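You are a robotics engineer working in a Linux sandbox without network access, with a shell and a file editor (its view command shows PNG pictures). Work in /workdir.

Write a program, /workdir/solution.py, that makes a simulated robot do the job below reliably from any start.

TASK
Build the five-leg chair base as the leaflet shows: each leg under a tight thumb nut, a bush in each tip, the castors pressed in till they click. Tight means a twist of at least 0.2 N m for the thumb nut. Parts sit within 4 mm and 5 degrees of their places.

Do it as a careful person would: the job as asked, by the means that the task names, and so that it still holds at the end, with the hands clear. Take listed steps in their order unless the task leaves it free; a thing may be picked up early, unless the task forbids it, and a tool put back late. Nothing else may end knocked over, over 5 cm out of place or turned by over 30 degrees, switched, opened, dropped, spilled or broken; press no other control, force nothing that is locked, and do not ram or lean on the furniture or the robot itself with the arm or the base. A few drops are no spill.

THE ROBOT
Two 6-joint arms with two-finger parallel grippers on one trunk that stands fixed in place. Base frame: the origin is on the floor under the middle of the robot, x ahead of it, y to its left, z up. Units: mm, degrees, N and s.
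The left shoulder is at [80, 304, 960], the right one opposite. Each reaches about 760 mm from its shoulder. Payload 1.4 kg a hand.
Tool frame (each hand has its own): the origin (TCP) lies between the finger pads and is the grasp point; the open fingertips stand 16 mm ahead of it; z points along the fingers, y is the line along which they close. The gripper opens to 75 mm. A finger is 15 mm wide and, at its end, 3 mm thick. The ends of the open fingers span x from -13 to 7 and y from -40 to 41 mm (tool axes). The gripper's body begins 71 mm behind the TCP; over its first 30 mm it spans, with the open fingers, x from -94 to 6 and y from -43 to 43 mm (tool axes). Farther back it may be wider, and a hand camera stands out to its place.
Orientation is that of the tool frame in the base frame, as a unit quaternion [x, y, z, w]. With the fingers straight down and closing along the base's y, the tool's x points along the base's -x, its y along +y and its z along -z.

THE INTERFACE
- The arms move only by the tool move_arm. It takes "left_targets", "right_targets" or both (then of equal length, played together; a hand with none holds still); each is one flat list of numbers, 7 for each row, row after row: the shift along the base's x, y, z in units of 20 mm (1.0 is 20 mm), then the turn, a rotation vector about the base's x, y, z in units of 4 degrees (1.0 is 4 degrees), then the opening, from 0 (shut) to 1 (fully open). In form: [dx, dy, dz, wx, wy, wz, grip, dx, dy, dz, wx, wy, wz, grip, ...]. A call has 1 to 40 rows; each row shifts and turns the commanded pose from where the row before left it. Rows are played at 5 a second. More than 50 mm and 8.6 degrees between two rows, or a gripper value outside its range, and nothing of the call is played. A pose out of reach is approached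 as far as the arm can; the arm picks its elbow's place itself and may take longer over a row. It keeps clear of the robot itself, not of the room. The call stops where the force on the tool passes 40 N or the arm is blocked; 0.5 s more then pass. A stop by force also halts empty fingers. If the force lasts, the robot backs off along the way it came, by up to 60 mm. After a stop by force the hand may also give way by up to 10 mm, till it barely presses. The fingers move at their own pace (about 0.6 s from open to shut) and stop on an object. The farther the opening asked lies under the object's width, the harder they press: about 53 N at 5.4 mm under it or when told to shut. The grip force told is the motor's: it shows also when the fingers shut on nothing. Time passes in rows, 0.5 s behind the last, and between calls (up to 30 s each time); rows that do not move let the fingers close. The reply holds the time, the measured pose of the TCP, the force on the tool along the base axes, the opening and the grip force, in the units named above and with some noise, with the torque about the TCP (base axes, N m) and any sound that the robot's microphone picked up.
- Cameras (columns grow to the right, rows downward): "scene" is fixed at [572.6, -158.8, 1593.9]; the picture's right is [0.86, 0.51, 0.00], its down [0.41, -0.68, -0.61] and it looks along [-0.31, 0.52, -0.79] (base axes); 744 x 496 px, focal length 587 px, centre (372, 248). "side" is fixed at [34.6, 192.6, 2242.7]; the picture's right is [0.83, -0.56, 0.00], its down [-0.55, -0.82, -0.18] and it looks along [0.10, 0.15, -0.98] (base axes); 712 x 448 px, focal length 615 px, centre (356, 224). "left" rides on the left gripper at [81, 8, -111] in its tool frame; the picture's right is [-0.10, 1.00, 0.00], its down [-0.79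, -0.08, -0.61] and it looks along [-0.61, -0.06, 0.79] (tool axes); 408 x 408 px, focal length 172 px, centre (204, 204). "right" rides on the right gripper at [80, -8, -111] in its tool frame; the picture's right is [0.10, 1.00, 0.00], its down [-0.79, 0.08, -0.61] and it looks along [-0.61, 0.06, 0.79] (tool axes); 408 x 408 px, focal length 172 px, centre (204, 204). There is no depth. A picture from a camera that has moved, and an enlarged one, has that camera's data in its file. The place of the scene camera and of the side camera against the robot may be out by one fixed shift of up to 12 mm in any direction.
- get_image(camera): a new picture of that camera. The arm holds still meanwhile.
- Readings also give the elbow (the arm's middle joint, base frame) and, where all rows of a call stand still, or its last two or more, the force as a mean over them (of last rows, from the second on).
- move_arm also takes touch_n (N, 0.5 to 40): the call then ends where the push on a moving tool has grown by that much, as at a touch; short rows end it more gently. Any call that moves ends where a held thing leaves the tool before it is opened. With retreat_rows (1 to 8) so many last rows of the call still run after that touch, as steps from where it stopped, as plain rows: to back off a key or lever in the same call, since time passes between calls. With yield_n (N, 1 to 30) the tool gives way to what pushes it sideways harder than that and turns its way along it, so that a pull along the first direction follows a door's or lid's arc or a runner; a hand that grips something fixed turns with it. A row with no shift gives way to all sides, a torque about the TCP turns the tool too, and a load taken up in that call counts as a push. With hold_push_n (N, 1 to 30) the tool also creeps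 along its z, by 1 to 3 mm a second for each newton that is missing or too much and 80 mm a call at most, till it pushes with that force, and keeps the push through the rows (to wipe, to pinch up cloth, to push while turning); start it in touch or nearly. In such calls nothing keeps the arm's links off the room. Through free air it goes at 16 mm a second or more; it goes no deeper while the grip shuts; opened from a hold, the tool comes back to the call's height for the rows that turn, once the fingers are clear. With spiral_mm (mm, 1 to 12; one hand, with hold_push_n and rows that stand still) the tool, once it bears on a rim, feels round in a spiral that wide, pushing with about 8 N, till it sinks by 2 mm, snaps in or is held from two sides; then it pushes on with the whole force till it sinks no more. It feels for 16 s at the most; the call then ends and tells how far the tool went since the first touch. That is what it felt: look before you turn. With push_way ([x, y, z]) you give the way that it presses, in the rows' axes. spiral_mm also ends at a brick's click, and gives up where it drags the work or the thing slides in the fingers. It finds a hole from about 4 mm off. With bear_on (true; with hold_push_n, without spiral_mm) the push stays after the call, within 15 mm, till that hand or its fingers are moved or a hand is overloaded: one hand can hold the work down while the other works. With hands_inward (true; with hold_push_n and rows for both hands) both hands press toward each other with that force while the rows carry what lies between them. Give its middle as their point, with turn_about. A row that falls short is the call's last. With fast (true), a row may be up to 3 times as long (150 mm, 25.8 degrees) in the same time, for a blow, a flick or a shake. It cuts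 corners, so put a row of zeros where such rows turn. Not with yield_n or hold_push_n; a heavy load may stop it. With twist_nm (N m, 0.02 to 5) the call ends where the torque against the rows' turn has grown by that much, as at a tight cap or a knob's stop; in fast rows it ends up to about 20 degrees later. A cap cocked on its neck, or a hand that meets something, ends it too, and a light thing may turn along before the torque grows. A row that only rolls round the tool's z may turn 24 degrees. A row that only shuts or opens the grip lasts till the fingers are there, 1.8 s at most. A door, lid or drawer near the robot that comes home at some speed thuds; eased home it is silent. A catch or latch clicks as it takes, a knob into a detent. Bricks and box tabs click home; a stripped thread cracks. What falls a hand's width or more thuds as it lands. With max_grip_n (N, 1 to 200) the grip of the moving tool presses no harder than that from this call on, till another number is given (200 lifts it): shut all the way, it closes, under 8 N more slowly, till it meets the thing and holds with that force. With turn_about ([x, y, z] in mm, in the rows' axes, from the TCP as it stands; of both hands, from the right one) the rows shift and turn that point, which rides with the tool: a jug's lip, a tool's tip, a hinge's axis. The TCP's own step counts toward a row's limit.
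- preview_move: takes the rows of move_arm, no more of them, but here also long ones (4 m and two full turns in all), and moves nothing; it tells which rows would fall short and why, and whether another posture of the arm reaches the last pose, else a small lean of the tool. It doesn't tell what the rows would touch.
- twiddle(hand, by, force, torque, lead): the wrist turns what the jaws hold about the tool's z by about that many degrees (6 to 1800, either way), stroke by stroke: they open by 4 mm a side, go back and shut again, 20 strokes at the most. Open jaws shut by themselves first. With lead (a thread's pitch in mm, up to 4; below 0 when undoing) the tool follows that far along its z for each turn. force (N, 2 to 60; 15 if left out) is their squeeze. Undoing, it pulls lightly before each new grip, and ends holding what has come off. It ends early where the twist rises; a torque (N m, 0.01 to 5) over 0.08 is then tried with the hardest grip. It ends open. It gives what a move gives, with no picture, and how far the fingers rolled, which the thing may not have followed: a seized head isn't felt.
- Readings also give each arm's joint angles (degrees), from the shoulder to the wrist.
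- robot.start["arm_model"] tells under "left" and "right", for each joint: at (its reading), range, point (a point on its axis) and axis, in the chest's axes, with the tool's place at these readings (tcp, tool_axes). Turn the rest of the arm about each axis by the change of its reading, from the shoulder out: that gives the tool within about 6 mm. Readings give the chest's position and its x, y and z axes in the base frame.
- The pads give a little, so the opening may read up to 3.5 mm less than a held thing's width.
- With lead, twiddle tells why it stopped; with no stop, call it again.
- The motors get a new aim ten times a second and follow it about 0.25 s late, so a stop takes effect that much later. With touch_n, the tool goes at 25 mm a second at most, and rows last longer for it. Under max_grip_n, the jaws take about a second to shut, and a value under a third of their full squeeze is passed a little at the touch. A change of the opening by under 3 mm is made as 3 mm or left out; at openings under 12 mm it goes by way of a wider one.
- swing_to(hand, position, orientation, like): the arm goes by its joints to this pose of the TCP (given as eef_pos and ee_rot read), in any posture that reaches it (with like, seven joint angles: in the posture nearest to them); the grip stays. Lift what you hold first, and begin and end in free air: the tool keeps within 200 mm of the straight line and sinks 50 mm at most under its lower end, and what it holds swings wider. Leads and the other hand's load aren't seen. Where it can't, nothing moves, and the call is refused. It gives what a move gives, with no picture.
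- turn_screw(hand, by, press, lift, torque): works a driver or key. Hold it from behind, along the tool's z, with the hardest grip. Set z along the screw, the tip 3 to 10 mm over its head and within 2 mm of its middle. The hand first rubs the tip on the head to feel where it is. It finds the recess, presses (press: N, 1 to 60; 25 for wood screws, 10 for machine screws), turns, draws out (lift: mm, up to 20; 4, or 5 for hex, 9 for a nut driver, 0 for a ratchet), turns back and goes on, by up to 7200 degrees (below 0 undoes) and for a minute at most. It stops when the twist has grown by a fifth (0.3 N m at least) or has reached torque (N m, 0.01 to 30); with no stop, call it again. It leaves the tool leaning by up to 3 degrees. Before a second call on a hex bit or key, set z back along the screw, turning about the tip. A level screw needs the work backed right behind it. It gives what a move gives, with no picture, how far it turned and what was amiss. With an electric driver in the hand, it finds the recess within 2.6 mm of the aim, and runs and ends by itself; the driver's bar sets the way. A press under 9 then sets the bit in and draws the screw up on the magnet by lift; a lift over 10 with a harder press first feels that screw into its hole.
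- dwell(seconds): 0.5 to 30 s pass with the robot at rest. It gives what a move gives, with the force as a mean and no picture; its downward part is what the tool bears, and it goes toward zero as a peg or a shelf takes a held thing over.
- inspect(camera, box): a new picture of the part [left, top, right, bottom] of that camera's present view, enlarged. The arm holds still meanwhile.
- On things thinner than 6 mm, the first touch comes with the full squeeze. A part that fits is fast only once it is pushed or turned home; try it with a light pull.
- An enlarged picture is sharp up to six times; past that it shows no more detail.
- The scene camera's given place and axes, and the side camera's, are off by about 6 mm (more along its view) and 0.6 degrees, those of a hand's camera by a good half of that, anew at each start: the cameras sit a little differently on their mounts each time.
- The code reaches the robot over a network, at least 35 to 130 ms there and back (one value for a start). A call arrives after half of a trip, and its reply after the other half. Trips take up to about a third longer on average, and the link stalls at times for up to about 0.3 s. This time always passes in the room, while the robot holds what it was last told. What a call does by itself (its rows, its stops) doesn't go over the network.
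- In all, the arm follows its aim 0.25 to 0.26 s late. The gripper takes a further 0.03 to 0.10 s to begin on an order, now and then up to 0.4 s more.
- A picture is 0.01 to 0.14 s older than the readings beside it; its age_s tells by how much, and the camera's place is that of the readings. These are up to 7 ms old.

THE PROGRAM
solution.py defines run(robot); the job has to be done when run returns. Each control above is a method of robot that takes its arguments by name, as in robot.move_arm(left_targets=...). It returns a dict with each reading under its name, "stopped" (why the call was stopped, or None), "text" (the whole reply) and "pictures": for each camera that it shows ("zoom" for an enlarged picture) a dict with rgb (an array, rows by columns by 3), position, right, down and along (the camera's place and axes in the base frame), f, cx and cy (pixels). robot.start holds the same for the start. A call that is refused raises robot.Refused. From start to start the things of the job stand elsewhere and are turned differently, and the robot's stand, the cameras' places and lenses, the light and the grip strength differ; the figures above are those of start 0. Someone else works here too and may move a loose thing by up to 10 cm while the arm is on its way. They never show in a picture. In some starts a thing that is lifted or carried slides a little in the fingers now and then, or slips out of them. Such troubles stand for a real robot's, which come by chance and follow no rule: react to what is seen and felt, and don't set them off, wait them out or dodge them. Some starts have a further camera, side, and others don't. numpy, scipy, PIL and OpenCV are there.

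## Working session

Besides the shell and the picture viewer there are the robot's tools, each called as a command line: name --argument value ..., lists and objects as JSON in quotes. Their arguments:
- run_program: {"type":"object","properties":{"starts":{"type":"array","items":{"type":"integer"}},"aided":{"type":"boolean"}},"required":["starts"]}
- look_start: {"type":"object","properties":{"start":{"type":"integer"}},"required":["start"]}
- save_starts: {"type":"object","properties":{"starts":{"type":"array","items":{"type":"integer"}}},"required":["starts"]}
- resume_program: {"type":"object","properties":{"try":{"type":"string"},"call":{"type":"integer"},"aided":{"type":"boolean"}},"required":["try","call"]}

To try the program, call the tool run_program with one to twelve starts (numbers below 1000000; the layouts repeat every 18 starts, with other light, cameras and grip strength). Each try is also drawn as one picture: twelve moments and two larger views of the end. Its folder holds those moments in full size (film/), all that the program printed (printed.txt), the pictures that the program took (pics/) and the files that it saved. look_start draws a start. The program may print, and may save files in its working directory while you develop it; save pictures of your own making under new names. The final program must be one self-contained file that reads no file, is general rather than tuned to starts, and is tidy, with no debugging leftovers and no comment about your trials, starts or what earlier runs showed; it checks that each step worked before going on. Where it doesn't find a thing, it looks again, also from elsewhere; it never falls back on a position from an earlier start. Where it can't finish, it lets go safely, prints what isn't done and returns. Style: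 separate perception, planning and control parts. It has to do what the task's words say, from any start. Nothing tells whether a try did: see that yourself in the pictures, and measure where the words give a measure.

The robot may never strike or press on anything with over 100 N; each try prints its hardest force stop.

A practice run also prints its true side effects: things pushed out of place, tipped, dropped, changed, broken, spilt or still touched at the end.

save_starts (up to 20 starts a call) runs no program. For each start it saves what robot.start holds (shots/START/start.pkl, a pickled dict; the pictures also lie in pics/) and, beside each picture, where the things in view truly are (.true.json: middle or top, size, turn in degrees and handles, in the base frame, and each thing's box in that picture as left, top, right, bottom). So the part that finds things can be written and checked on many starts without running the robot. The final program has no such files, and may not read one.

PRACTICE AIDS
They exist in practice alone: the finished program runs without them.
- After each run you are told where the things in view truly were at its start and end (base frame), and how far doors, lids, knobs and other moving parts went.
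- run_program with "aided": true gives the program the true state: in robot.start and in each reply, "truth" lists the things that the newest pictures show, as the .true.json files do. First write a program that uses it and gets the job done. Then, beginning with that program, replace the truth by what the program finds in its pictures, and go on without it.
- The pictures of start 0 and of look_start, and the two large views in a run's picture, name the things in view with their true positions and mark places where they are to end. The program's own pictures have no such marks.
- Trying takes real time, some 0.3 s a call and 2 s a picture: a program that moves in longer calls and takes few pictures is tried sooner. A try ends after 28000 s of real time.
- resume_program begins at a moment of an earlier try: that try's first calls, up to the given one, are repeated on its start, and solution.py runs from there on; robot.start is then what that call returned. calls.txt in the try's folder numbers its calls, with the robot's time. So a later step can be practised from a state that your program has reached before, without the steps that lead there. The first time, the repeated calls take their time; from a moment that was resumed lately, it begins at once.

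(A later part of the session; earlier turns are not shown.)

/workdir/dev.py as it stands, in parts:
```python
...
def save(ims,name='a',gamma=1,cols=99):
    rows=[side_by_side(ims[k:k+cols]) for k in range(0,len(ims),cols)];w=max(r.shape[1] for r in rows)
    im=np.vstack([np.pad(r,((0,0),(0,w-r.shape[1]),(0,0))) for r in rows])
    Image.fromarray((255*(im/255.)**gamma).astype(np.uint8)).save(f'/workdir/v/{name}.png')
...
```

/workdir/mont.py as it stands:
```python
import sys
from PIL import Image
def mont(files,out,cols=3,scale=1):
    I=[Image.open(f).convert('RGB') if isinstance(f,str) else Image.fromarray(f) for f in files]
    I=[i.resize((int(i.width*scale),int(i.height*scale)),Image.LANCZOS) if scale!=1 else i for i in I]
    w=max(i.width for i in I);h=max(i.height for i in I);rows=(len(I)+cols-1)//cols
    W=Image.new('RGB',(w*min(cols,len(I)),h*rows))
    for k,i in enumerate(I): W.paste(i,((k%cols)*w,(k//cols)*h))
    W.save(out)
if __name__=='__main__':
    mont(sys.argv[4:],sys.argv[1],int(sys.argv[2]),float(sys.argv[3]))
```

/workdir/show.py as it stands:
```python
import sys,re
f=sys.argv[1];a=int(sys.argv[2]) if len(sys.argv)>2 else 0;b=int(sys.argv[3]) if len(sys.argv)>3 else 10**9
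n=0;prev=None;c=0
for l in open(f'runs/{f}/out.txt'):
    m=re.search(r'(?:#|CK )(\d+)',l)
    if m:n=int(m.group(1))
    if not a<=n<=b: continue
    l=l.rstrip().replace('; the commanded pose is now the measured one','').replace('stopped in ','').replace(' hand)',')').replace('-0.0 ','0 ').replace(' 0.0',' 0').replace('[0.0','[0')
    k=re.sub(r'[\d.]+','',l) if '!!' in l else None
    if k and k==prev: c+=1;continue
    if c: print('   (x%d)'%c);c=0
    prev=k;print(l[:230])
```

View /workdir/v/a.png

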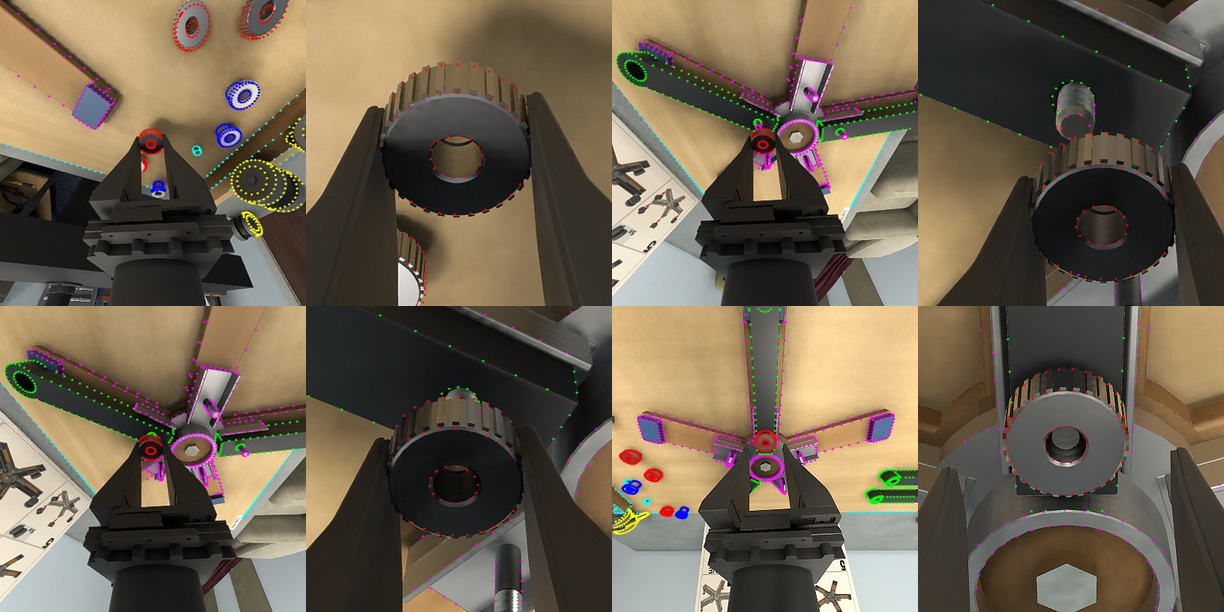

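```bash
cd /workdir; python -c "
from PIL import Image
import numpy as np
ims=[]
for n in (344,348,351):
    a=Image.open(f'runs/033_start2/o{n:04d}_held.jpg').crop((408+60,60,408+360,380)).resize((450,480),Image.LANCZOS);ims.append(np.array(a))
Image.fromarray((255*(np.hstack(ims)/255)**.6).astype('uint8')).save('v/a.png')"; ls runs/033_start2/pics | grep -c zoom; grep -n "^34[3-9]\|^35[01]" runs/033_start2/calls.txt | cut -c1-150; ls runs/033_start2/pics | sed -n 200,215p
```

```text
540
343:343 570.1 s get_image
344:344 570.2 s inspect
345:345 579.3 s move_arm
346:346 581.1 s move_arm
347:347 581.2 s get_image
348:348 581.3 s inspect
349:349 583.9 s move_arm
350:350 584.0 s get_image
351:351 584.0 s inspect
116_zoom.png
1170_left.json
1170_left.png
1171_zoom.json
1171_zoom.png
1173_left.json
1173_left.png
1174_zoom.json
1174_zoom.png
1176_left.json
1176_left.png
1177_zoom.json
1177_zoom.png
1182_zoom.json
1182_zoom.png
1183_zoom.json
```

View /workdir/v/a.png

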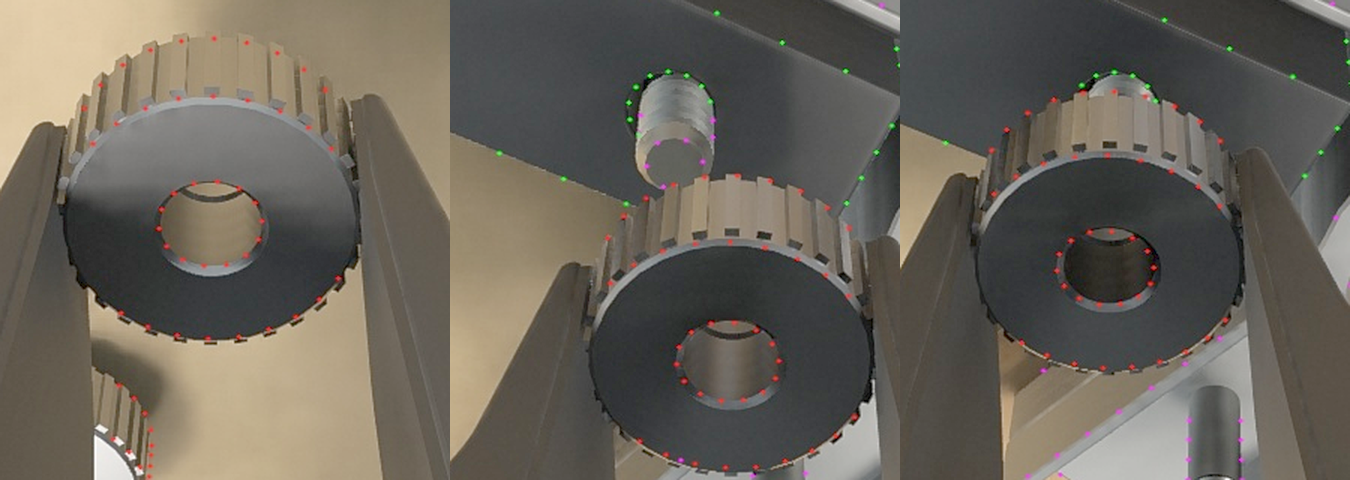

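```bash
cd /workdir; python show.py 033_start17 | grep -v '^  held\|^CK\|^survey\|^  lower' | cut -c1-200 | head -135
```

```text
hub [32.5 14.3 0] [34.7 14.8 0 0 0 -0.8] 1,0/387,801 16,-0/389,801 19,-1/391,802 13,-9/406,802 13,-11/426,803 2,-3/423,801
MOVE Pick leg [416 589 753] t0 155/0.94 c1 l t10 J5+5 J6+35 el73 op43
  recheck #128 True [-2.6 -0.3 0 0 0 -0.2] cam[-0.1 -2.4 -0.7 -0.5 -0.3 -0.0] leg 0.97[-2.6 -0.3 0 -0.2]
  take True w24.5/24.9 [0 0.2 -0.3 0 0.1 0.1]
  dest 4 [541. 246. 768.] t0 l t10 J5-4 J6-13 el58
  peck #158 h21.0 [-1.4 -0.7 0.3 0.1 0.1] Fz-2
  sink #164 h8.7 [1.0 -1.0 0.3 -0.4 -0.1] Fz9
PRINT #164 trouble: the leg does not sink into its channel
  dest None [423. 588. 742.] t0 l t13 J5+3 J6+30 el75
  recheck #185 True [0.7 -1.6 0 0 0 -0.1] cam[-0.9 -3.3 1.9 0 -0.1 0.1] leg 0.95[0.7 -1.6 0 -0.1]
MOVE Pick leg [296 594 753] t0 124/0.95 c4 l t0 J5-2 J6+32 el96 op43
  recheck #197 True [-0.5 0.5 0 0 0 -0.2] cam[0.9 -0.6 -2.0 -0.2 -0.2 0.2] leg 0.95[-0.5 0.5 0 -0.2]
  take True w24.5/24.9 [0.2 0.1 1.0 0.4 -0.7 -0.3]
  dest 2 [317. 238. 768.] t0 l t1 J5-2 J6+26 el126
  peck #222 h24.1 [1.2 0.5 0.1 -0.1 -0.1] Fz2
  sink #225 h0.2 [0.9 0.3 0.2 0.1 -0.1] Fz5
  verify #230 leg 2 cam[0.8 0 0.3 0 -0.3 0.1] hub 0.93[0.2 -0.4 0 0.1] leg 0.87[1.0 0.5 0 -0.3] legyaw -0.34
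MOVE Pick leg [425 586 754] t0 155/0.94 c4 l t20 J5+10 J6+30 el75 op43
  recheck #233 True [0.2 -0.3 0 0 0 0.1] cam[0.5 -5.1 0.6 -0.2 -0.2 0.1] leg 0.99[0.2 -0.3 0 0.1]
  take True w24.5/24.9 [-1.2 -0.2 -0.1 0.4 -0.2 0]
  dest 4 [542. 245. 768.] t0 l t20 J5-5 J6-12 el65
  peck #252 h25.5 [-1.3 -0.5 -0.1 0.6 -0.1] Fz-0
  sink #260 h6.4 [-0.5 0.2 0.2 0.1 0.3] Fz11
PRINT #260 trouble: the leg does not sink into its channel
  dest None [279. 611. 742.] t0 l t26 J5+0 J6+0 el113
  recheck #278 True [2.5 -1.2 0 0 0 -0.5] cam[0.4 -3.5 3.4 0.2 -0.6 -0.3] leg 0.99[2.5 -1.2 0 -0.5]
MOVE Pick leg [282 611 753] t0 155/0.94 c2 l t10 J5-1 J6+1 el100 op43
  recheck #290 True [1.9 0 0 0 0 0.3] cam[1.1 -1.3 -1.3 -0.3 -0.1 0.3] leg 0.98[1.9 0 0 0.3]
  take True w24.5/24.9 [-2.0 0.1 -0.5 0.2 -0.7 0.2]
  dest 4 [542. 245. 768.] t0 l t9 J5-3 J6-12 el56
  peck #311 h25.0 [-1.3 -0.2 -0.3 1.5 -0.0] Fz-1
  sink #317 h9.3 [0.6 -0.9 0 -0.2 0.2] Fz9
PRINT #317 trouble: the leg does not sink into its channel
  dest None [279. 612. 746.] t3 l t15 J5-2 J6-4 el106
  recheck #334 True [4.5 -2.6 0 0 0 -0.3] cam[1.1 -5.5 4.6 0.2 -0.5 0.1] leg 0.93[4.5 -2.6 0 -0.3]
MOVE Pick leg [284 609 757] t3 155/0.94 c5 l t21 J5+2 J6-3 el105 op43
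  recheck #346 True [0.7 -0.5 0 0 0 -0.4] cam[0.9 -7.4 3.3 -0.1 -0.4 0] leg 0.99[0.7 -0.5 0 -0.4]
  take True w24.5/24.9 [0 0.2 0.1 0.2 -0.2 0.5]
  dest 4 [542. 246. 768.] t0 l t20 J5-5 J6-12 el65
  peck #368 h33.2 [0 0.4 -0.1 0.2 -0.2] Fz4
  peck #375 h30.3 [0.7 -0.9 -0.4 0 -0.1] Fz4
  peck #386 h28.4 [-2.3 0.7 0.1 0.6 0] Fz4
  peck #393 h28.1 [-1.5 1.0 -0.1 0.4 0.1] Fz2
  peck #401 h27.8 [-4.0 -0.1 -0.4 1.0 -0.1] Fz4
  peck #423 h24.4 [-2.0 0.5 0.1 0.4 0] Fz0
  sink #432 h5.2 [-0.8 0.1 0 0 0.5] Fz9
PRINT #432 trouble: the leg does not sink into its channel
  dest None [279. 611. 742.] t0 l t31 J5+1 J6+0 el118
  recheck #450 True [0.6 -1.6 0 0 0 0.1] cam[0.5 -3.1 2.3 0.4 0 -0.1] leg 0.99[0.6 -1.6 0 0.1]
MOVE Pick leg [280 610 753] t0 155/0.94 c6 l t0 J5-2 J6+1 el97 op43
  recheck #462 True [-1.2 0.6 0 0 0 -0.2] cam[1.1 -1.5 -1.1 -0.3 0 0.3] leg 0.96[-1.2 0.6 0 -0.2]
  take True w24.8/24.9 [0 0.3 -0.7 -0.3 -0.9 -0.3]
  dest 4 [543. 247. 768.] t0 l t1 J5-2 J6-14 el46
  peck #507 h24.9 [0.1 1.8 -0.1 -1.3 -0.0] Fz-3
  sink #509 h0.1 [0.9 1.5 0.1 -0.3 -0.1] Fz2
  verify #514 leg 4 cam[0.1 -1.8 -0.1 -0.1 -0.2 -0.2] hub 0.94[-0.1 0.9 0 -0.0] leg 0.95[0.2 0.2 0 -0.6] legyaw -0.56
MOVE Pick nut [428   0 752] t0 71/0.84 c0 l t0 J5-2 J6+90 el71 op44
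  recheck #517 True [0.7 1.2 0 0 0 0] cam[-0.6 0.8 -0.2 0.2 0.2 0] nut 0.81[0.8 1.1 0 0]
  take True w25.8/25.6 [-1.4 -0.3 -0.9 0 2.0 0]
  dest 4 [484. 264. 790.] t0 l t2 J5-0 J6+85 el86
  peck #543 h9.3 [-1.1 -0.4 0.6 0.8 -0.3] Fz3
  strokes 0.12 0.13 0.14 0.11 0.11 0.10 0.10 0.13 08 0.10 0.10 0.14 0.16 0.20 0.21
  tighten -0.01/23 0.39/23 0.38/21 0.50/18 0.59/16
  verify #613 nut 4 cam[0.8 -0.2 0.9 -0.2 -0.1 0] hub 0.91[0.3 0.1 0 -0.1] leg 0.88[0.4 -0.2 0 -0.2] nut 0.94[-0.2 -0.1 0.9 0] legyaw -0.73
MOVE Pick nut [376  13 752] t0 70/0.85 c0 l t0 J5-2 J6+93 el91 op44
  recheck #616 True [0.1 0.4 0 0 0 0] cam[-1.9 -0.7 -0.9 0.3 0.1 -0.3] nut 0.93[0.1 0.4 0 0]
  take True w25.8/25.6 [2.0 0 -0.7 0.4 0.9 0.3]
  dest 2 [374. 258. 790.] t0 l t1 J5-1 J6+76 el118
  peck #637 h8.6 [-1.1 -0.9 -0.6 1.7 -0.5] Fz3
  strokes 06 0.10 0.11 0.11 0.11 0.10 0.11 0.10 0.11 0.10 0.11 0.19 0.20 0.28
  tighten -0.02/23 0.33/22 0.38/21 0.45/18 0.55/16
  verify #703 nut 2 cam[1.2 1.5 0.6 -0.2 -0.3 0.4] hub 0.95[0.1 -0.1 0 0] leg 0.89[4.6 1.2 0 -0.2] nut 0.84[-1.1 -0.4 2.1 0] legyaw -0.25
MOVE Pick bush [353 -60 760] t0 73/0.82 c0 l t0 J5-2 J6+102 el79 op42
  recheck #706 True [0.1 -0.2 0 0 0 0] cam[-0.4 -0.7 -1.1 0.2 -0.1 0.1] bush 0.89[0.1 -0.2 0 0]
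  take True w22.1/24.1 [0.1 0.4 -0.1 -0.9 0.2 -0.0]
  dest 2 [256. 217. 773.] t0 l t1 J5-2 J6+72 el144
  peck #722 h8.8 [-1.3 0.6 0.6 2.2 -0.3] Fz2
  sink #723 h5.5 [0 1.4 0.4 0.5 -0.1] Fz2
  verify #728 bush 2 cam[0.4 -0.5 0.5 0.1 -0.1 0] hub 0.84[-0.1 1.8 0 0.2] leg 0.60[2.3 0.8 0 -1.5] bush 0.96[-0.3 -0.1 1.8 0] legyaw -1.83
PRINT #728 trouble: the bush does not sit at its place
MOVE Pick bush [243 -48 760] t0 73/0.83 c0 l t0 J5-2 J6-2 el85 op42
  recheck #743 True [-0.1 0.1 0 0 0 0] cam[-0.5 2.3 -1.6 0.5 -0.1 0.1] bush 0.94[-0.1 0.1 0 0]
  take True w22.8/24.1 [0 0 0.5 -0.3 -0.2 0.4]
  dest 2 [253. 218. 773.] t0 l t0 J5-2 J6-71 el142
  peck #785 h21.8 [3.0 -2.7 -0.3 -0.7 0.1] Fz5
  peck #795 h21.7 [3.9 -2.5 -0.4 -1.0 0.2] Fz3
  peck #801 h21.8 [3.2 -1.2 -0.2 -0.8 0.3] Fz4
  peck #811 h21.4 [4.4 -1.8 -0.4 -0.7 0.4] Fz4
  peck #821 h21.7 [2.8 -2.0 -0.4 -0.6 0.4] Fz3
  peck #827 h22.3 [3.9 -1.9 -0.5 -1.0 0.3] Fz4
  peck #837 h22.1 [3.8 -4.2 -0.9 -0.9 0.1] Fz4
  peck #847 h22.1 [6.8 -2.3 -0.4 -1.4 0.4] Fz4
  peck #857 h22.2 [7.3 -2.6 -0.2 -1.6 0.2] Fz3
  peck #867 h22.1 [4.1 -2.3 0.1 -1.2 0.2] Fz3
  peck #877 h22.3 [6.8 -4.8 -0.8 -1.5 0.4] Fz4
  peck #883 h22.2 [3.5 -0.8 -0.1 -0.8 0.6] Fz4
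PRINT #884 trouble: the bush does not find its way in
  dest None [279. 611. 742.] t0 l t1 J5-0 J6-96 el104
  recheck #900 True [2.4 -2.8 0 0 0 0] cam[2.4 -1.2 1.8 0.1 0 -0.3] bush 0.94[2.4 -2.8 0 0]
MOVE Pick bush [282 609 761] t1 82/0.83 c0 l t1 J5-2 J6+56 el96 op42
  recheck #912 True [0.2 -0.5 0 0 0 0] cam[2.3 -2.0 -0.5 -0.4 -0.4 0.1] bush 0.92[0.2 -0.5 0 0]
  take True w22.4/24.1 [-1.8 -0.2 0 0.5 -1.2 -0.0]
  dest 2 [252. 215. 773.] t0 l t1 J5-1 J6-69 el143
  peck #946 h21.4 [3.8 -2.0 -0.3 -1.1 -0.0] Fz3
  peck #956 h21.2 [3.9 -2.4 -0.4 -1.2 -0.1] Fz4
  peck #966 h21.5 [6.7 -3.6 -0.3 -1.6 -0.4] Fz2
  peck #973 h21.4 [5.7 -2.6 -0.2 -1.4 -0.2] Fz2
  peck #983 h21.3 [3.0 -1.7 0 -0.8 0.1] Fz2
  peck #988 h21.7 [3.2 -2.0 -0.2 -0.9 -0.3] Fz8
  peck #994 h21.4 [2.7 -4.8 -0.7 -0.8 -0.6] Fz2
  peck #1000 h21.0 [3.7 1.8 0.5 -0.8 0.1] Fz4
  peck #1010 h21.1 [3.8 -1.1 0.2 -1.3 -0.2] Fz4
  peck #1020 h21.3 [2.5 -2.0 0 -0.8 -0.3] Fz4
  peck #1030 h21.2 [7.4 -2.7 -0.4 -1.7 0.2] Fz5
  peck #1040 h21.4 [2.6 -0.5 0.3 -0.4 0.3] Fz9
PRINT #1041 trouble: the bush does not find its way in
  dest None [279. 611. 742.] t0 l t3 J5-0 J6-26 el86
  recheck #1057 True [-2.2 0.2 0 0 0 0] cam[-0.1 0.9 0.4 0.2 0 0] bush 0.94[-2.2 0.2 0 0]
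MOVE Pick bush [279 611 761] t0 82/0.83 c0 l t0 J5-2 J6+28 el91 op42
  recheck #1069 True [0.6 -0.5 0 0 0 0] cam[1.4 -1.2 -1.0 -0.4 -0.2 0.1] bush 0.91[0.6 -0.5 0 0]
  take True w22.4/24.1 [0.1 -0.1 1.1 0 -0.3 -0.0]
  dest 2 [255. 217. 773.] t0 l t0 J5-2 J6-70 el142
  peck #1104 h22.1 [3.4 -2.8 -0.8 -1.2 0] Fz4
  peck #1113 h22.2 [4.4 -3.4 -0.4 -0.9 -0.1] Fz7
  peck #1118 h22.0 [4.6 -0.3 0.1 -1.8 0] Fz3
  peck #1128 h21.9 [5.2 -1.5 0.1 -1.6 -0.3] Fz3
  peck #1138 h22.1 [3.5 -1.6 0.1 -0.8 -0.0] Fz6
  peck #1154 h21.6 [4.8 -2.4 -0.6 -1.5 0] Fz2
  peck #1159 h21.7 [2.3 -5.1 -0.9 -1.2 -0.4] Fz3
  peck #1166 h21.8 [4.0 -0.2 0.3 -1.0 0.2] Fz7
  peck #1176 h21.8 [5.5 -3.5 -0.4 -1.6 -0.3] Fz2
  peck #1186 h21.9 [2.9 -4.4 -0.4 -1.1 -0.3] Fz7
  peck #1196 h21.6 [5.2 -1.5 -0.1 -1.6 -0.1] Fz2
  peck #1204 h21.9 [2.5 -1.2 0.1 -1.0 -0.3] Fz6
PRINT #1205 trouble: the bush does not find its way inTraceback (most recent call last):
  File "/workdir/show.py", line 12, in <module>
    prev=k;print(l[:230])
           ~~~~~^^^^^^^^^
BrokenPipeError: [Errno 32] Broken pipe
```

```bash
cd /workdir; python show.py 033_start16 2>/dev/null| grep -v '^CK\|^  lower' | cut -c1-200 | head -60; echo; python show.py 033_start4 2>/dev/null | grep -v '^  held\|^CK\|^  lower' | cut -c1-200 | head -60
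```

```text
survey #105 8 missing [-1, 0, 0, 0] weak []
hub [-105.2 29.3 -0.0] [-100.1 32.6 0 0 0 -2.2] 8,-1/550,800 18,-2/548,800 19,-2/548,800 22,-6/547,800 20,-6/533,801 19,-4/516,801 17,-6/498,801 15,-6/480,801 17,-6/463,800 18,-5/446,800 4,0/449,800
MOVE Pick leg [473 484 760] t0 159/0.96 c3 l t20 J5+22 J6+77 el83 op43
  recheck #131 True [-0.8 0.5 0 0 0 -0.1] cam[1.2 -2.8 -0.8 -0.4 -0.3 -0.1] leg 1.00[-0.8 0.5 0 -0.1]
  held #137 1.00 [1.3 0.1 -1.3 0.1 0.2 -0.1]
  take True w24.4/24.9 [0.1 0.1 0.2 0.1 0 -0.1]
  dest 3 [551. 121. 775.] t0 l t20 J5-3 J6-13 el56
  held #140 0.97 [0.1 0 0.2 0 0.1 0]
  held #143 0.97 [-0.1 0 0.1 0 -0.1 0]
  held #152 0.96 [0.1 0 -0.1 0 0 -0.0]
  held #159 0.96 [0 0.2 -0.1 -0.4 0 0.2]
  peck #162 h28.9 [-0.6 1.2 0.1 0.1 -0.0] Fz-1
  peck #172 h22.5 [-0.8 0.7 -0.2 0 0] Fz1
  sink #176 h1.5 [-0.6 0.9 -0.1 0.3 0.2] Fz2
  verify #181 leg 3 cam[0.7 -0.1 -0.2 0 -0.1 -0.0] hub 0.98[0.6 -0.3 0 -0.2] leg 0.95[0.3 0.4 0.1 0.2] legyaw 0.33
MOVE Pick leg [400 505 760] t0 130/0.95 c4 l t0 J5+3 J6+60 el94 op43
  recheck #184 True [-0.1 0.6 0 0 0 -0.0] cam[-0.1 -1.2 -0.5 -0.4 -0.1 0.2] leg 0.94[-0.1 0.5 0 0]
  held #194 0.93 [-4.0 0.6 -3.2 0 -2.4 -0.6]
  take True w24.7/24.9 [-4.3 0.6 -4.0 0 -3.3 -0.6]
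  dest 1 [340. 198. 775.] t0 l t3 J5+2 J6+20 el113
  held #197 0.89 [0.8 -0.1 0.2 0.2 1.3 0.3]
  held #200 0.96 [0.3 -0.1 -1.1 0.6 -0.6 -0.2]
  held #204 0.86 [0.3 -0.1 -0.5 0.3 0.1 -0.1]
  peck #206 h38.6 [1.5 -2.2 -0.5 0 -0.0] Fz3
  peck #210 h39.3 [5.2 0.3 0 -0.9 0.1] Fz4
  peck #220 h39.0 [3.1 1.4 -0.2 -0.6 0.4] Fz4
  peck #224 h39.4 [2.9 0.4 -0.2 -0.7 0.8] Fz2
  peck #230 h39.0 [2.1 -1.9 -0.8 -0.3 0.6] Fz3
  held #233 0.90 [-0.6 0.2 -0.6 0 -1.0 0.1]
  held #237 0.89 [0 0 -0.3 0.1 -0.1 -0.0]
  peck #239 h40.6 [2.5 -0.6 -0.5 -0.5 0.7] Fz3
  peck #247 h41.3 [6.1 -0.8 -0.8 -1.3 0.7] Fz4
  peck #261 h23.1 [0.4 0.5 -0.1 0 0.5] Fz1
  sink #268 h4.2 [1.0 -0.4 -0.2 -0.2 0.3] Fz12
PRINT #268 trouble: the leg does not sink into its channel
  held #273 0.88 [-1.4 -0.4 1.3 -0.2 -2.4 0.3]
  dest None [384. 499. 749.] t0 l t6 J5-0 J6+44 el91
  held #276 0.95 [0.7 -0.2 1.7 -0.2 2.1 0.2]
  recheck #287 True [1.8 -3.5 0 0 0 -0.7] cam[2.7 -3.1 1.2 0.4 0.1 -0.5] leg 0.93[1.8 -3.5 0 -0.7]
survey #296 1 missing [-1, 0, 0, 0] weak []
MOVE Pick leg [387 497 762] t0 130/0.95 c4 l t0 J5+3 J6+45 el98 op43
  recheck #299 True [0.2 0.5 0 0 0 -0.1] cam[0.8 -2.2 1.2 0.3 0.3 -0.1] leg 0.96[0.2 0.5 0 -0.1]
  held #306 0.94 [-0.6 0 -0.7 0.5 -0.5 -0.1]
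  take True w24.4/24.9 [-1.2 0 0.4 0.5 -0.4 -0.1]
  dest 1 [339. 198. 775.] t0 l t1 J5+3 J6+21 el116
  held #309 0.93 [-0.1 0.2 0.2 -0.4 0.2 0.1]
  held #312 0.86 [0.6 0 -0.5 0.2 -0.1 -0.1]
  held #318 0.95 [-0.4 0 0.2 -0.1 0.1 0]
  held #327 0.87 [0.3 -0.1 -0.2 0.3 -0.1 0]
  peck #330 h25.2 [0.8 -0.6 0.1 -0.3 0.3] Fz-0
  sink #336 h15.6 [0.1 -0.7 0.1 -0.2 0.7] Fz12
PRINT #336 trouble: the leg does not sink into its channel
  held #341 0.93 [-1.0 -0.1 -0.2 0 -2.5 0.1]
  dest None [444. 439. 749.] t0 l t3 J5+0 J6+99 el97
  held #344 0.94 [0 0 0 0 0.1 -0.1]
  recheck #357 True [1.2 -2.2 0 0 0 -0.2] cam[1.7 -2.9 1.4 -0.2 -0.2 -0.4] leg 0.93[1.2 -2.2 0 -0.2]
survey #366 1 missing [-1, 0, 0, 0] weak []
PRINT #366 gave up there is no room to put a part down
PRINT #367 not done: 4 of the five leg parts
PRINT #367 not done: 5 of the five nut parts

survey #108 8 missing [-2, 0, 0, -1] weak ['castor [ 711 -178  767] t120 72/0.60', 'leg [249 602 743] t90 37/0.61', 'castor [771 398 765] t127 37/0.50']
hub [-56.9 10.9 -0.0] [-52.7 14.4 0 0 0 -4.0] 2,-0/502,808 14,-5/500,809 15,-8/499,809 15,-10/490,809 15,-9/476,809 13,-8/461,809 13,-9/445,808 2,-2/448,808
MOVE Pick leg [488 557 750] t0 124/0.92 c4 l t0 J5+1 J6+53 el63 op43
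  recheck #131 False [3.3 -2.1 0 0 0 -5.3] cam[1.2 -2.0 -0.1 -0.3 -0.1 -0.0] leg 0.12[3.3 -2.1 0 -5.3]
PRINT #131 trouble: the leg is not where it was
survey #143 1 missing [-2, 0, 0, -1] weak ['castor [ 711 -178  767] t120 72/0.60', 'leg [249 602 743] t90 37/0.61', 'castor [771 398 765] t127 37/0.50']
MOVE Pick leg [481 483 750] t0 160/0.97 c3 l t10 J5-8 J6-113 el88 op43
  recheck #146 True [-0.3 -0.2 0 0 0 0.1] cam[0.6 0.1 -1.0 -0.1 -0.1 0] leg 0.96[-0.2 -0.2 0 0.1]
  take True w24.5/24.9 [-0.7 0 -0.5 0.4 0.2 0]
  dest 1 [556. 150. 765.] t0 l t10 J5-2 J6-21 el51
  peck #176 h20.5 [0.4 0.2 -0.3 1.8 -0.1] Fz-3
  sink #183 h8.7 [0 0.8 -0.3 0.2 0.3] Fz9
PRINT #183 trouble: the leg does not sink into its channel
  dest None [344. 334. 739.] t0 l t15 J5-11 J6-50 el139
  recheck #201 True [-0.1 0.5 0 0 0 0.2] cam[0.4 0.3 0.3 0 -0.1 -0.1] leg 0.99[-0.1 0.5 0 0.2]
survey #210 1 missing [-2, 0, 0, -1] weak ['castor [ 711 -178  767] t120 72/0.60', 'leg [249 602 743] t90 37/0.61', 'castor [771 398 765] t127 37/0.50']
MOVE Pick leg [345 336 751] t0 160/0.97 c2 l t10 J5-7 J6-48 el135 op43
  recheck #213 True [-0.3 -0.4 0 0 0 0.1] cam[1.2 0.3 0.5 0.1 0.2 -0.1] leg 0.99[-0.3 -0.4 0 0.1]
  take True w24.5/24.9 [0.4 0 -1.6 0.3 0.1 0.2]
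  dest 1 [557. 149. 765.] t0 l t10 J5-2 J6-21 el49
  peck #239 h24.7 [-1.1 0 0.5 1.2 0.1] Fz-0
  sink #246 h9.4 [-0.5 -0.4 -0.1 0 0.3] Fz9
PRINT #246 trouble: the leg does not sink into its channel
  dest None [344. 334. 739.] t0 l t17 J5-12 J6-50 el140
  recheck #262 True [1.1 1.4 0 0 0 0.4] cam[0.1 0.5 0.4 0 -0.1 -0.0] leg 0.99[1.1 1.4 0 0.4]
survey #271 1 missing [-2, 0, 0, -1] weak ['castor [ 711 -178  767] t120 72/0.60', 'leg [249 602 743] t90 37/0.61', 'castor [771 398 765] t127 37/0.50']
MOVE Pick leg [423 557 750] t0 132/0.85 c4 l t0 J5+1 J6+48 el85 op43
  recheck #274 True [-0.3 0.3 0 0 0 -0.0] cam[0.9 -1.9 -1.0 -0.4 -0.1 -0.0] leg 0.95[-0.3 0.3 0 -0.0]
  take True w24.7/24.9 [-1.8 0.2 -2.4 0.2 -3.2 -0.5]
  dest 4 [348. 235. 765.] t0 l t3 J5+0 J6+9 el121
  peck #299 h23.0 [-0.3 0.7 0 0.5 -0.0] Fz-2
  sink #303 h1.6 [-0.1 0.8 -0.2 0.2 0.1] Fz6
  verify #308 leg 4 cam[0.7 -0.1 0.1 -0.2 -0.1 0.1] hub 0.90[0.1 -0.2 0 -0.0] leg 0.89[0.5 0.4 0 -0.1] legyaw -0.13
MOVE Pick leg [346 335 751] t0 160/0.97 c5 l t20 J5-13 J6-47 el138 op43
  recheck #311 True [-1.5 -0.2 0 0 0 0.2] cam[1.0 0.4 -1.1 0 0.1 0] leg 0.98[-1.5 -0.2 0 0.2]
  take True w24.5/24.9 [-1.0 0.5 1.1 0.1 -0.2 0.6]
  dest 1 [556. 150. 765.] t0 l t20 J5-6 J6-20 el59
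  peck #349 h33.4 [0.2 -0.7 -0.1 0.5 -0.1] Fz2
  peck #354 h24.6 [0.4 0.6 -0.2 0 0] Fz3
  sink #365 h2.8 [6.0 -3.7 -0.6 -1.3 -0.1] Fz9
  verify #369 leg 1 cam[0.8 0.4 -0.9 0.1 0 0.1] hub 0.55[-2.0 -0.1 0 0.7] leg 0.42[-0.5 0.2 0 4.3]
PRINT #369 trouble: the leg does not sit at its place
survey #381 1 missing [-1, 0, 0, -1] weak ['castor [ 711 -178  767] t120 72/0.60', 'leg [249 602 743] t90 37/0.61', 'castor [771 398 765] t127 37/0.50']
MOVE Pick leg [359 556 750] t0 89/0.86 c13 l t0 J5+1 J6+39 el94 op43
  recheck #384 True [0 0.7 0 0 0 0.1] cam[-0.2 -0.3 -2.6 -0.2 -0.1 0.1] leg 0.97[0 0.7 0 0.1]
  take True w24.5/24.9 [-1.7 0.1 1.8 0 0.1 -0.0]
  dest None [500. 406. 739.] t0 l t0 J5+1 J6+97 el94
  recheck #408 True [-2.1 -5.0 0 0 0 0.3] cam[-3.7 -5.5 1.7 0.1 -0.9 0.3] leg 0.90[-2.1 -5.0 0 0.3]
MOVE Pick leg [498 399 751] t1 109/0.86 c2 l t11 J5-9 J6-71 el89 op43
  recheck #411 True [0.4 -0.4 0 0 0 0.2] cam[-6.2 -9.4 1.7 0.3 -0.5 0.5] leg 0.57[-3.2 -2.7 0 3.9]
  take True w24.7/24.9 [1.8 0.2 -1.1 -0.4 1.0 0.2]
  dest 1 [551. 140. 765.] t0 l t11 J5-3 J6-20 el52
  peck #434 h33.7 [-1.0 0.4 0.1 0.1 -0.2] Fz2
  peck #444 h32.7 [-2.1 1.5 0.1 0 -0.1] Fz1
  peck #448 h32.7 [-2.3 2.2 0.3 0.4 -0.1] Fz-0
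  peck #458 h32.8 [-3.5 2.1 0.3 0.7 -0.2] Fz-0
  peck #468 h32.6 [-2.4 2.2 0.1 0.2 0.1] Fz1
  peck #515 h35.0 [0.8 0.9 -0.2 -0.6 -0.1] Fz0
  peck #525 h34.7 [2.5 0.9 -0.3 -0.9 0.1] Fz-0
  peck #535 h34.8 [0.4 2.1 0 -0.1 -0.1] Fz0
```

```bash
cd /workdir; python show.py 033_start0 2>/dev/null| grep -v '^CK\|^  lower' | cut -c1-180 | head -90
```

```text
survey #102 8 missing [0, 0, 0, 0] weak []
hub [39.7 43.3 0] [38.1 43.1 0 0 0 2.5] 1,2/242,804 13,-0/244,804 17,-0/246,804 13,-11/263,805 11,-10/284,805 2,-2/282,804
MOVE Pick leg [-88 658 752] t0 124/0.79 c5 l t10 J5-1 J6+20 el69 op43
  recheck #127 True [0.3 -1.0 1.6 -2.0 -0.1 -0.2] cam[1.6 1.4 -1.9 0.1 -0.2 0.1] leg 0.89[0.5 -0.3 0 -0.1]
  held #139 0.82 [-1.9 0.6 0.7 -1.3 -1.1 -0.6]
  take True w24.5/24.9 [-0.3 0.6 0.8 -1.3 -1.0 -0.6]
  dest 3 [224. 482. 767.] t0 l t11 J5+2 J6-3 el121
  held #142 0.62 [1.5 0.3 2.6 0.1 3.5 -0.3]
  held #145 0.64 [0.4 -0.4 -2.5 -0.2 1.8 0.5]
  held #148 0.65 [-0.3 -0.5 0 -0.1 0.1 0.4]
  held #151 0.66 [0 0.3 0.3 -0.1 0.2 -0.2]
  peck #161 h57.2 [1.7 -2.7 0.2 -0.4 0.2] Fz11
  peck #174 h55.7 [1.7 -2.0 0.3 -0.4 0.3] Fz11
  peck #187 h54.4 [1.6 -1.1 0.3 -0.4 0.6] Fz12
  peck #200 h53.4 [0.9 0.7 0.4 -0.5 0.9] Fz9
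  peck #213 h51.8 [2.7 0.1 0.3 -0.4 0.5] Fz10
  held #219 0.59 [1.1 0.1 -1.2 0.1 1.6 -0.2]
  held #222 0.60 [-1.8 -1.0 -1.4 2.3 18.6 0]
PRINT #222 trouble: the leg has slid in the fingers
  held #227 0.46 [0.9 0.1 -0.5 0.1 0.3 0.1]
  dest None [-26. 607. 746.] t1 l t15 J5+1 J6-1 el127
  held #230 0.49 [-0.4 0 0.2 -0.2 -0.2 0.1]
  recheck #241 True [1.3 -4.6 -5.2 0.1 0.5 0.6] cam[-0.3 0.2 0.9 -0.1 -0.2 0.2] leg 0.35[0.5 -1.5 0 0.3]
survey #250 1 missing [0, 0, 0, 0] weak []
MOVE Pick leg [-24 602 751] t0 148/0.79 c4 l t10 J5+2 J6-0 el97 op43
  recheck #253 True [-0.3 0.4 0 0 0 -0.1] cam[-0.6 2.4 -2.1 0.2 -0.3 0.1] leg 0.87[-0.3 0.4 0 -0.1]
  held #259 0.79 [0.7 -0.2 0.2 0.1 2.6 -0.0]
  take True w24.5/24.9 [0.8 -0.2 1.6 0.1 2.6 -0.0]
  dest 3 [223. 482. 767.] t0 l t7 J5+3 J6-2 el125
  held #262 0.60 [0.9 -0.2 -2.9 0 -0.3 0.2]
  held #265 0.56 [0.2 0.3 0.3 -0.1 1.2 -0.1]
  held #268 0.64 [-0.2 0.1 0.1 -0.5 0 0.1]
  held #271 0.63 [0 0 0.4 -0.3 0.4 -0.1]
  peck #281 h58.6 [-1.9 -2.5 0.1 0.2 -0.2] Fz15
  peck #294 h57.0 [-2.3 -2.0 0.2 0.2 -0.1] Fz15
  peck #307 h55.8 [-2.1 -1.3 0.2 0.2 -0.1] Fz14
  peck #320 h54.7 [-1.7 -1.2 0.3 -0.4 0.1] Fz13
  peck #333 h52.9 [-1.7 -0.6 0.2 0.2 -0.1] Fz12
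  held #339 0.67 [1.0 0.6 -2.1 0.2 1.3 -0.6]
  held #342 0.61 [-0.9 0.4 -1.6 0.2 2.4 -0.9]
  held #345 0.86 [3.3 -1.2 -1.5 1.0 15.9 0.9]
PRINT #345 trouble: the leg has slid in the fingers
  held #350 0.92 [0.7 0.1 -0.8 0.1 1.4 -0.0]
  dest None [-26. 607. 750.] t0 l t15 J5+1 J6-1 el126
  held #353 0.92 [0 0 -0.2 -0.1 0 0.1]
  recheck #369 True [-0.6 0.2 14.3 50.4 -172.4 -5.1] cam[0.1 0.8 1.1 -0.2 0 -0.0] leg 0.56[0.2 -0.6 0 0.4]
survey #378 1 missing [0, 0, 0, 0] weak []
MOVE Pick leg [-56 737 752] t0 111/0.76 c6 l t0 J5+2 J6+33 el59 op43
  recheck #381 True [1.0 -0.4 0 0 0 -0.3] cam[2.7 0.7 -1.5 0 -0.4 -0.0] leg 0.89[1.0 -0.4 0 -0.3]
  held #390 0.89 [0.7 -0.1 -1.0 1.0 -0.3 -0.2]
  take True w24.5/24.9 [0.9 -0.1 -0.9 1.0 0.3 -0.2]
  dest 3 [223. 482. 767.] t0 l t1 J5+3 J6-2 el132
  held #393 0.95 [4.3 0 1.2 -0.8 15.8 0.2]
PRINT #393 trouble: the leg has slid in the fingers
  held #398 0.91 [0.2 0 -0.4 0.2 0.2 -0.1]
  dest None [-119.  650.  741.] t0 l t16 J5-2 J6-12 el106
  held #401 0.87 [0.1 0.2 -0.1 -0.3 0.1 -0.0]
  recheck #412 True [6.2 -2.6 0 0 0 -0.7] cam[4.5 -3.6 0.4 0.3 -1.2 -0.3] leg 0.88[6.2 -2.6 0 -0.7]
survey #421 1 missing [0, 0, 0, 0] weak []
MOVE Pick leg [-114  649  755] t1 129/0.76 c5 l t1 J5+2 J6-10 el84 op43
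  recheck #424 True [-0.3 1.4 0 0 0 0] cam[3.8 -1.7 1.3 -0.1 0.2 0.2] leg 0.88[-0.3 1.4 0 0]
  held #432 0.89 [0.1 0.2 -1.8 0 -0.2 0.1]
  take True w24.5/24.9 [-0.1 0.2 -0.4 0 -0.4 0.1]
  dest 3 [223. 482. 767.] t0 l t0 J5+2 J6-3 el132
  held #435 0.88 [4.5 -0.6 2.2 0.4 16.3 -0.3]
PRINT #435 trouble: the leg has slid in the fingers
  held #440 0.88 [0.2 0.1 -0.6 0 0.1 0]
  dest None [-119.  650.  741.] t0 l t16 J5-2 J6-12 el106
  held #443 0.88 [0.2 0.4 -0.1 -0.4 0.2 -0.1]
  recheck #456 True [4.5 -3.5 0 0 0 -0.6] cam[3.0 -3.6 0.1 0.2 -1.3 -0.3] leg 0.90[4.5 -3.5 0 -0.5]
survey #465 1 missing [0, 0, 0, 0] weak []
MOVE Pick leg [-116  649  754] t0 129/0.76 c6 l t10 J5+4 J6-10 el79 op43
  recheck #468 True [0.1 1.3 0 0 0 -0.3] cam[1.9 0.4 -0.8 -0.1 -0.4 0] leg 0.92[0.1 1.4 0 -0.3]
  held #479 0.87 [-0.8 0.8 -1.9 0.2 -1.1 -0.8]
  take True w24.5/24.9 [-0.9 0.8 -1.2 0.2 -1.4 -0.8]
  dest 3 [223. 482. 767.] t0 l t11 J5+3 J6-3 el129
  held #482 0.65 [0.5 1.1 -1.2 0.8 -4.3 -1.0]
  held #485 0.84 [-0.4 -0.4 0.1 -0.1 -2.0 0.4]
  held #488 0.74 [-0.5 -0.3 0.1 -0.1 -1.1 0.1]
  held #491 0.62 [-0.2 -0.1 0.5 0.1 -0.5 -0.0]
  peck #501 h67.7 [-3.3 -3.7 0.3 -0.1 -0.2] Fz10
  peck #514 h43.3 [2.0 6.4 2.4 -1.1 -0.2] Fz2
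  peck #529 h37.0 [4.2 6.0 2.4 -2.3 0.3] Fz1
  peck #540 h41.2 [4.1 5.9 2.9 -2.5 0.1] Fz-0
  peck #551 h36.7 [6.8 4.7 2.6 -2.4 -0.1] Fz-0
  held #555 0.75 [-1.6 -0.9 -1.2 -0.5 -2.5 1.2]
PRINT #555 trouble: the leg has slid in the fingers
  held #560 0.78 [-0.6 -0.2 0.1 0 -1.6 0.1]
  dest None [ 76. 573. 741.] t0 l t23 J5-2 J6+13 el106
  held #563 0.77 [-0.4 -0.2 -0.1 0 -1.3 0.1]
```

```bash
cd /workdir; ls runs/033_start0/film runs/033_start4/film | tr '\n' ' '; python mont.py v/a.png 2 0.8 runs/033_start0/o0151_held.jpg runs/033_start0/o0222_held.jpg runs/033_start4/o0369_obs.jpg runs/033_start16/o0327_held.jpg runs/033_start16/o0204_held.jpg runs/033_start16/o0237_held.jpg
```

```text
runs/033_start0/film: 00_0s.png 01_57s.png 02_147s.png 03_276s.png 04_430s.png 05_660s.png 06_1012s.png 07_1251s.png 08_1540s.png 09_1901s.png 10_2595s.png 11_3014s.png  runs/033_start4/film: 00_0s.png 01_59s.png 02_157s.png 03_299s.png 04_458s.png 05_703s.png 06_1068s.png 07_1314s.png 08_1617s.png 09_1987s.png 10_2716s.png 11_3112s.png 
```

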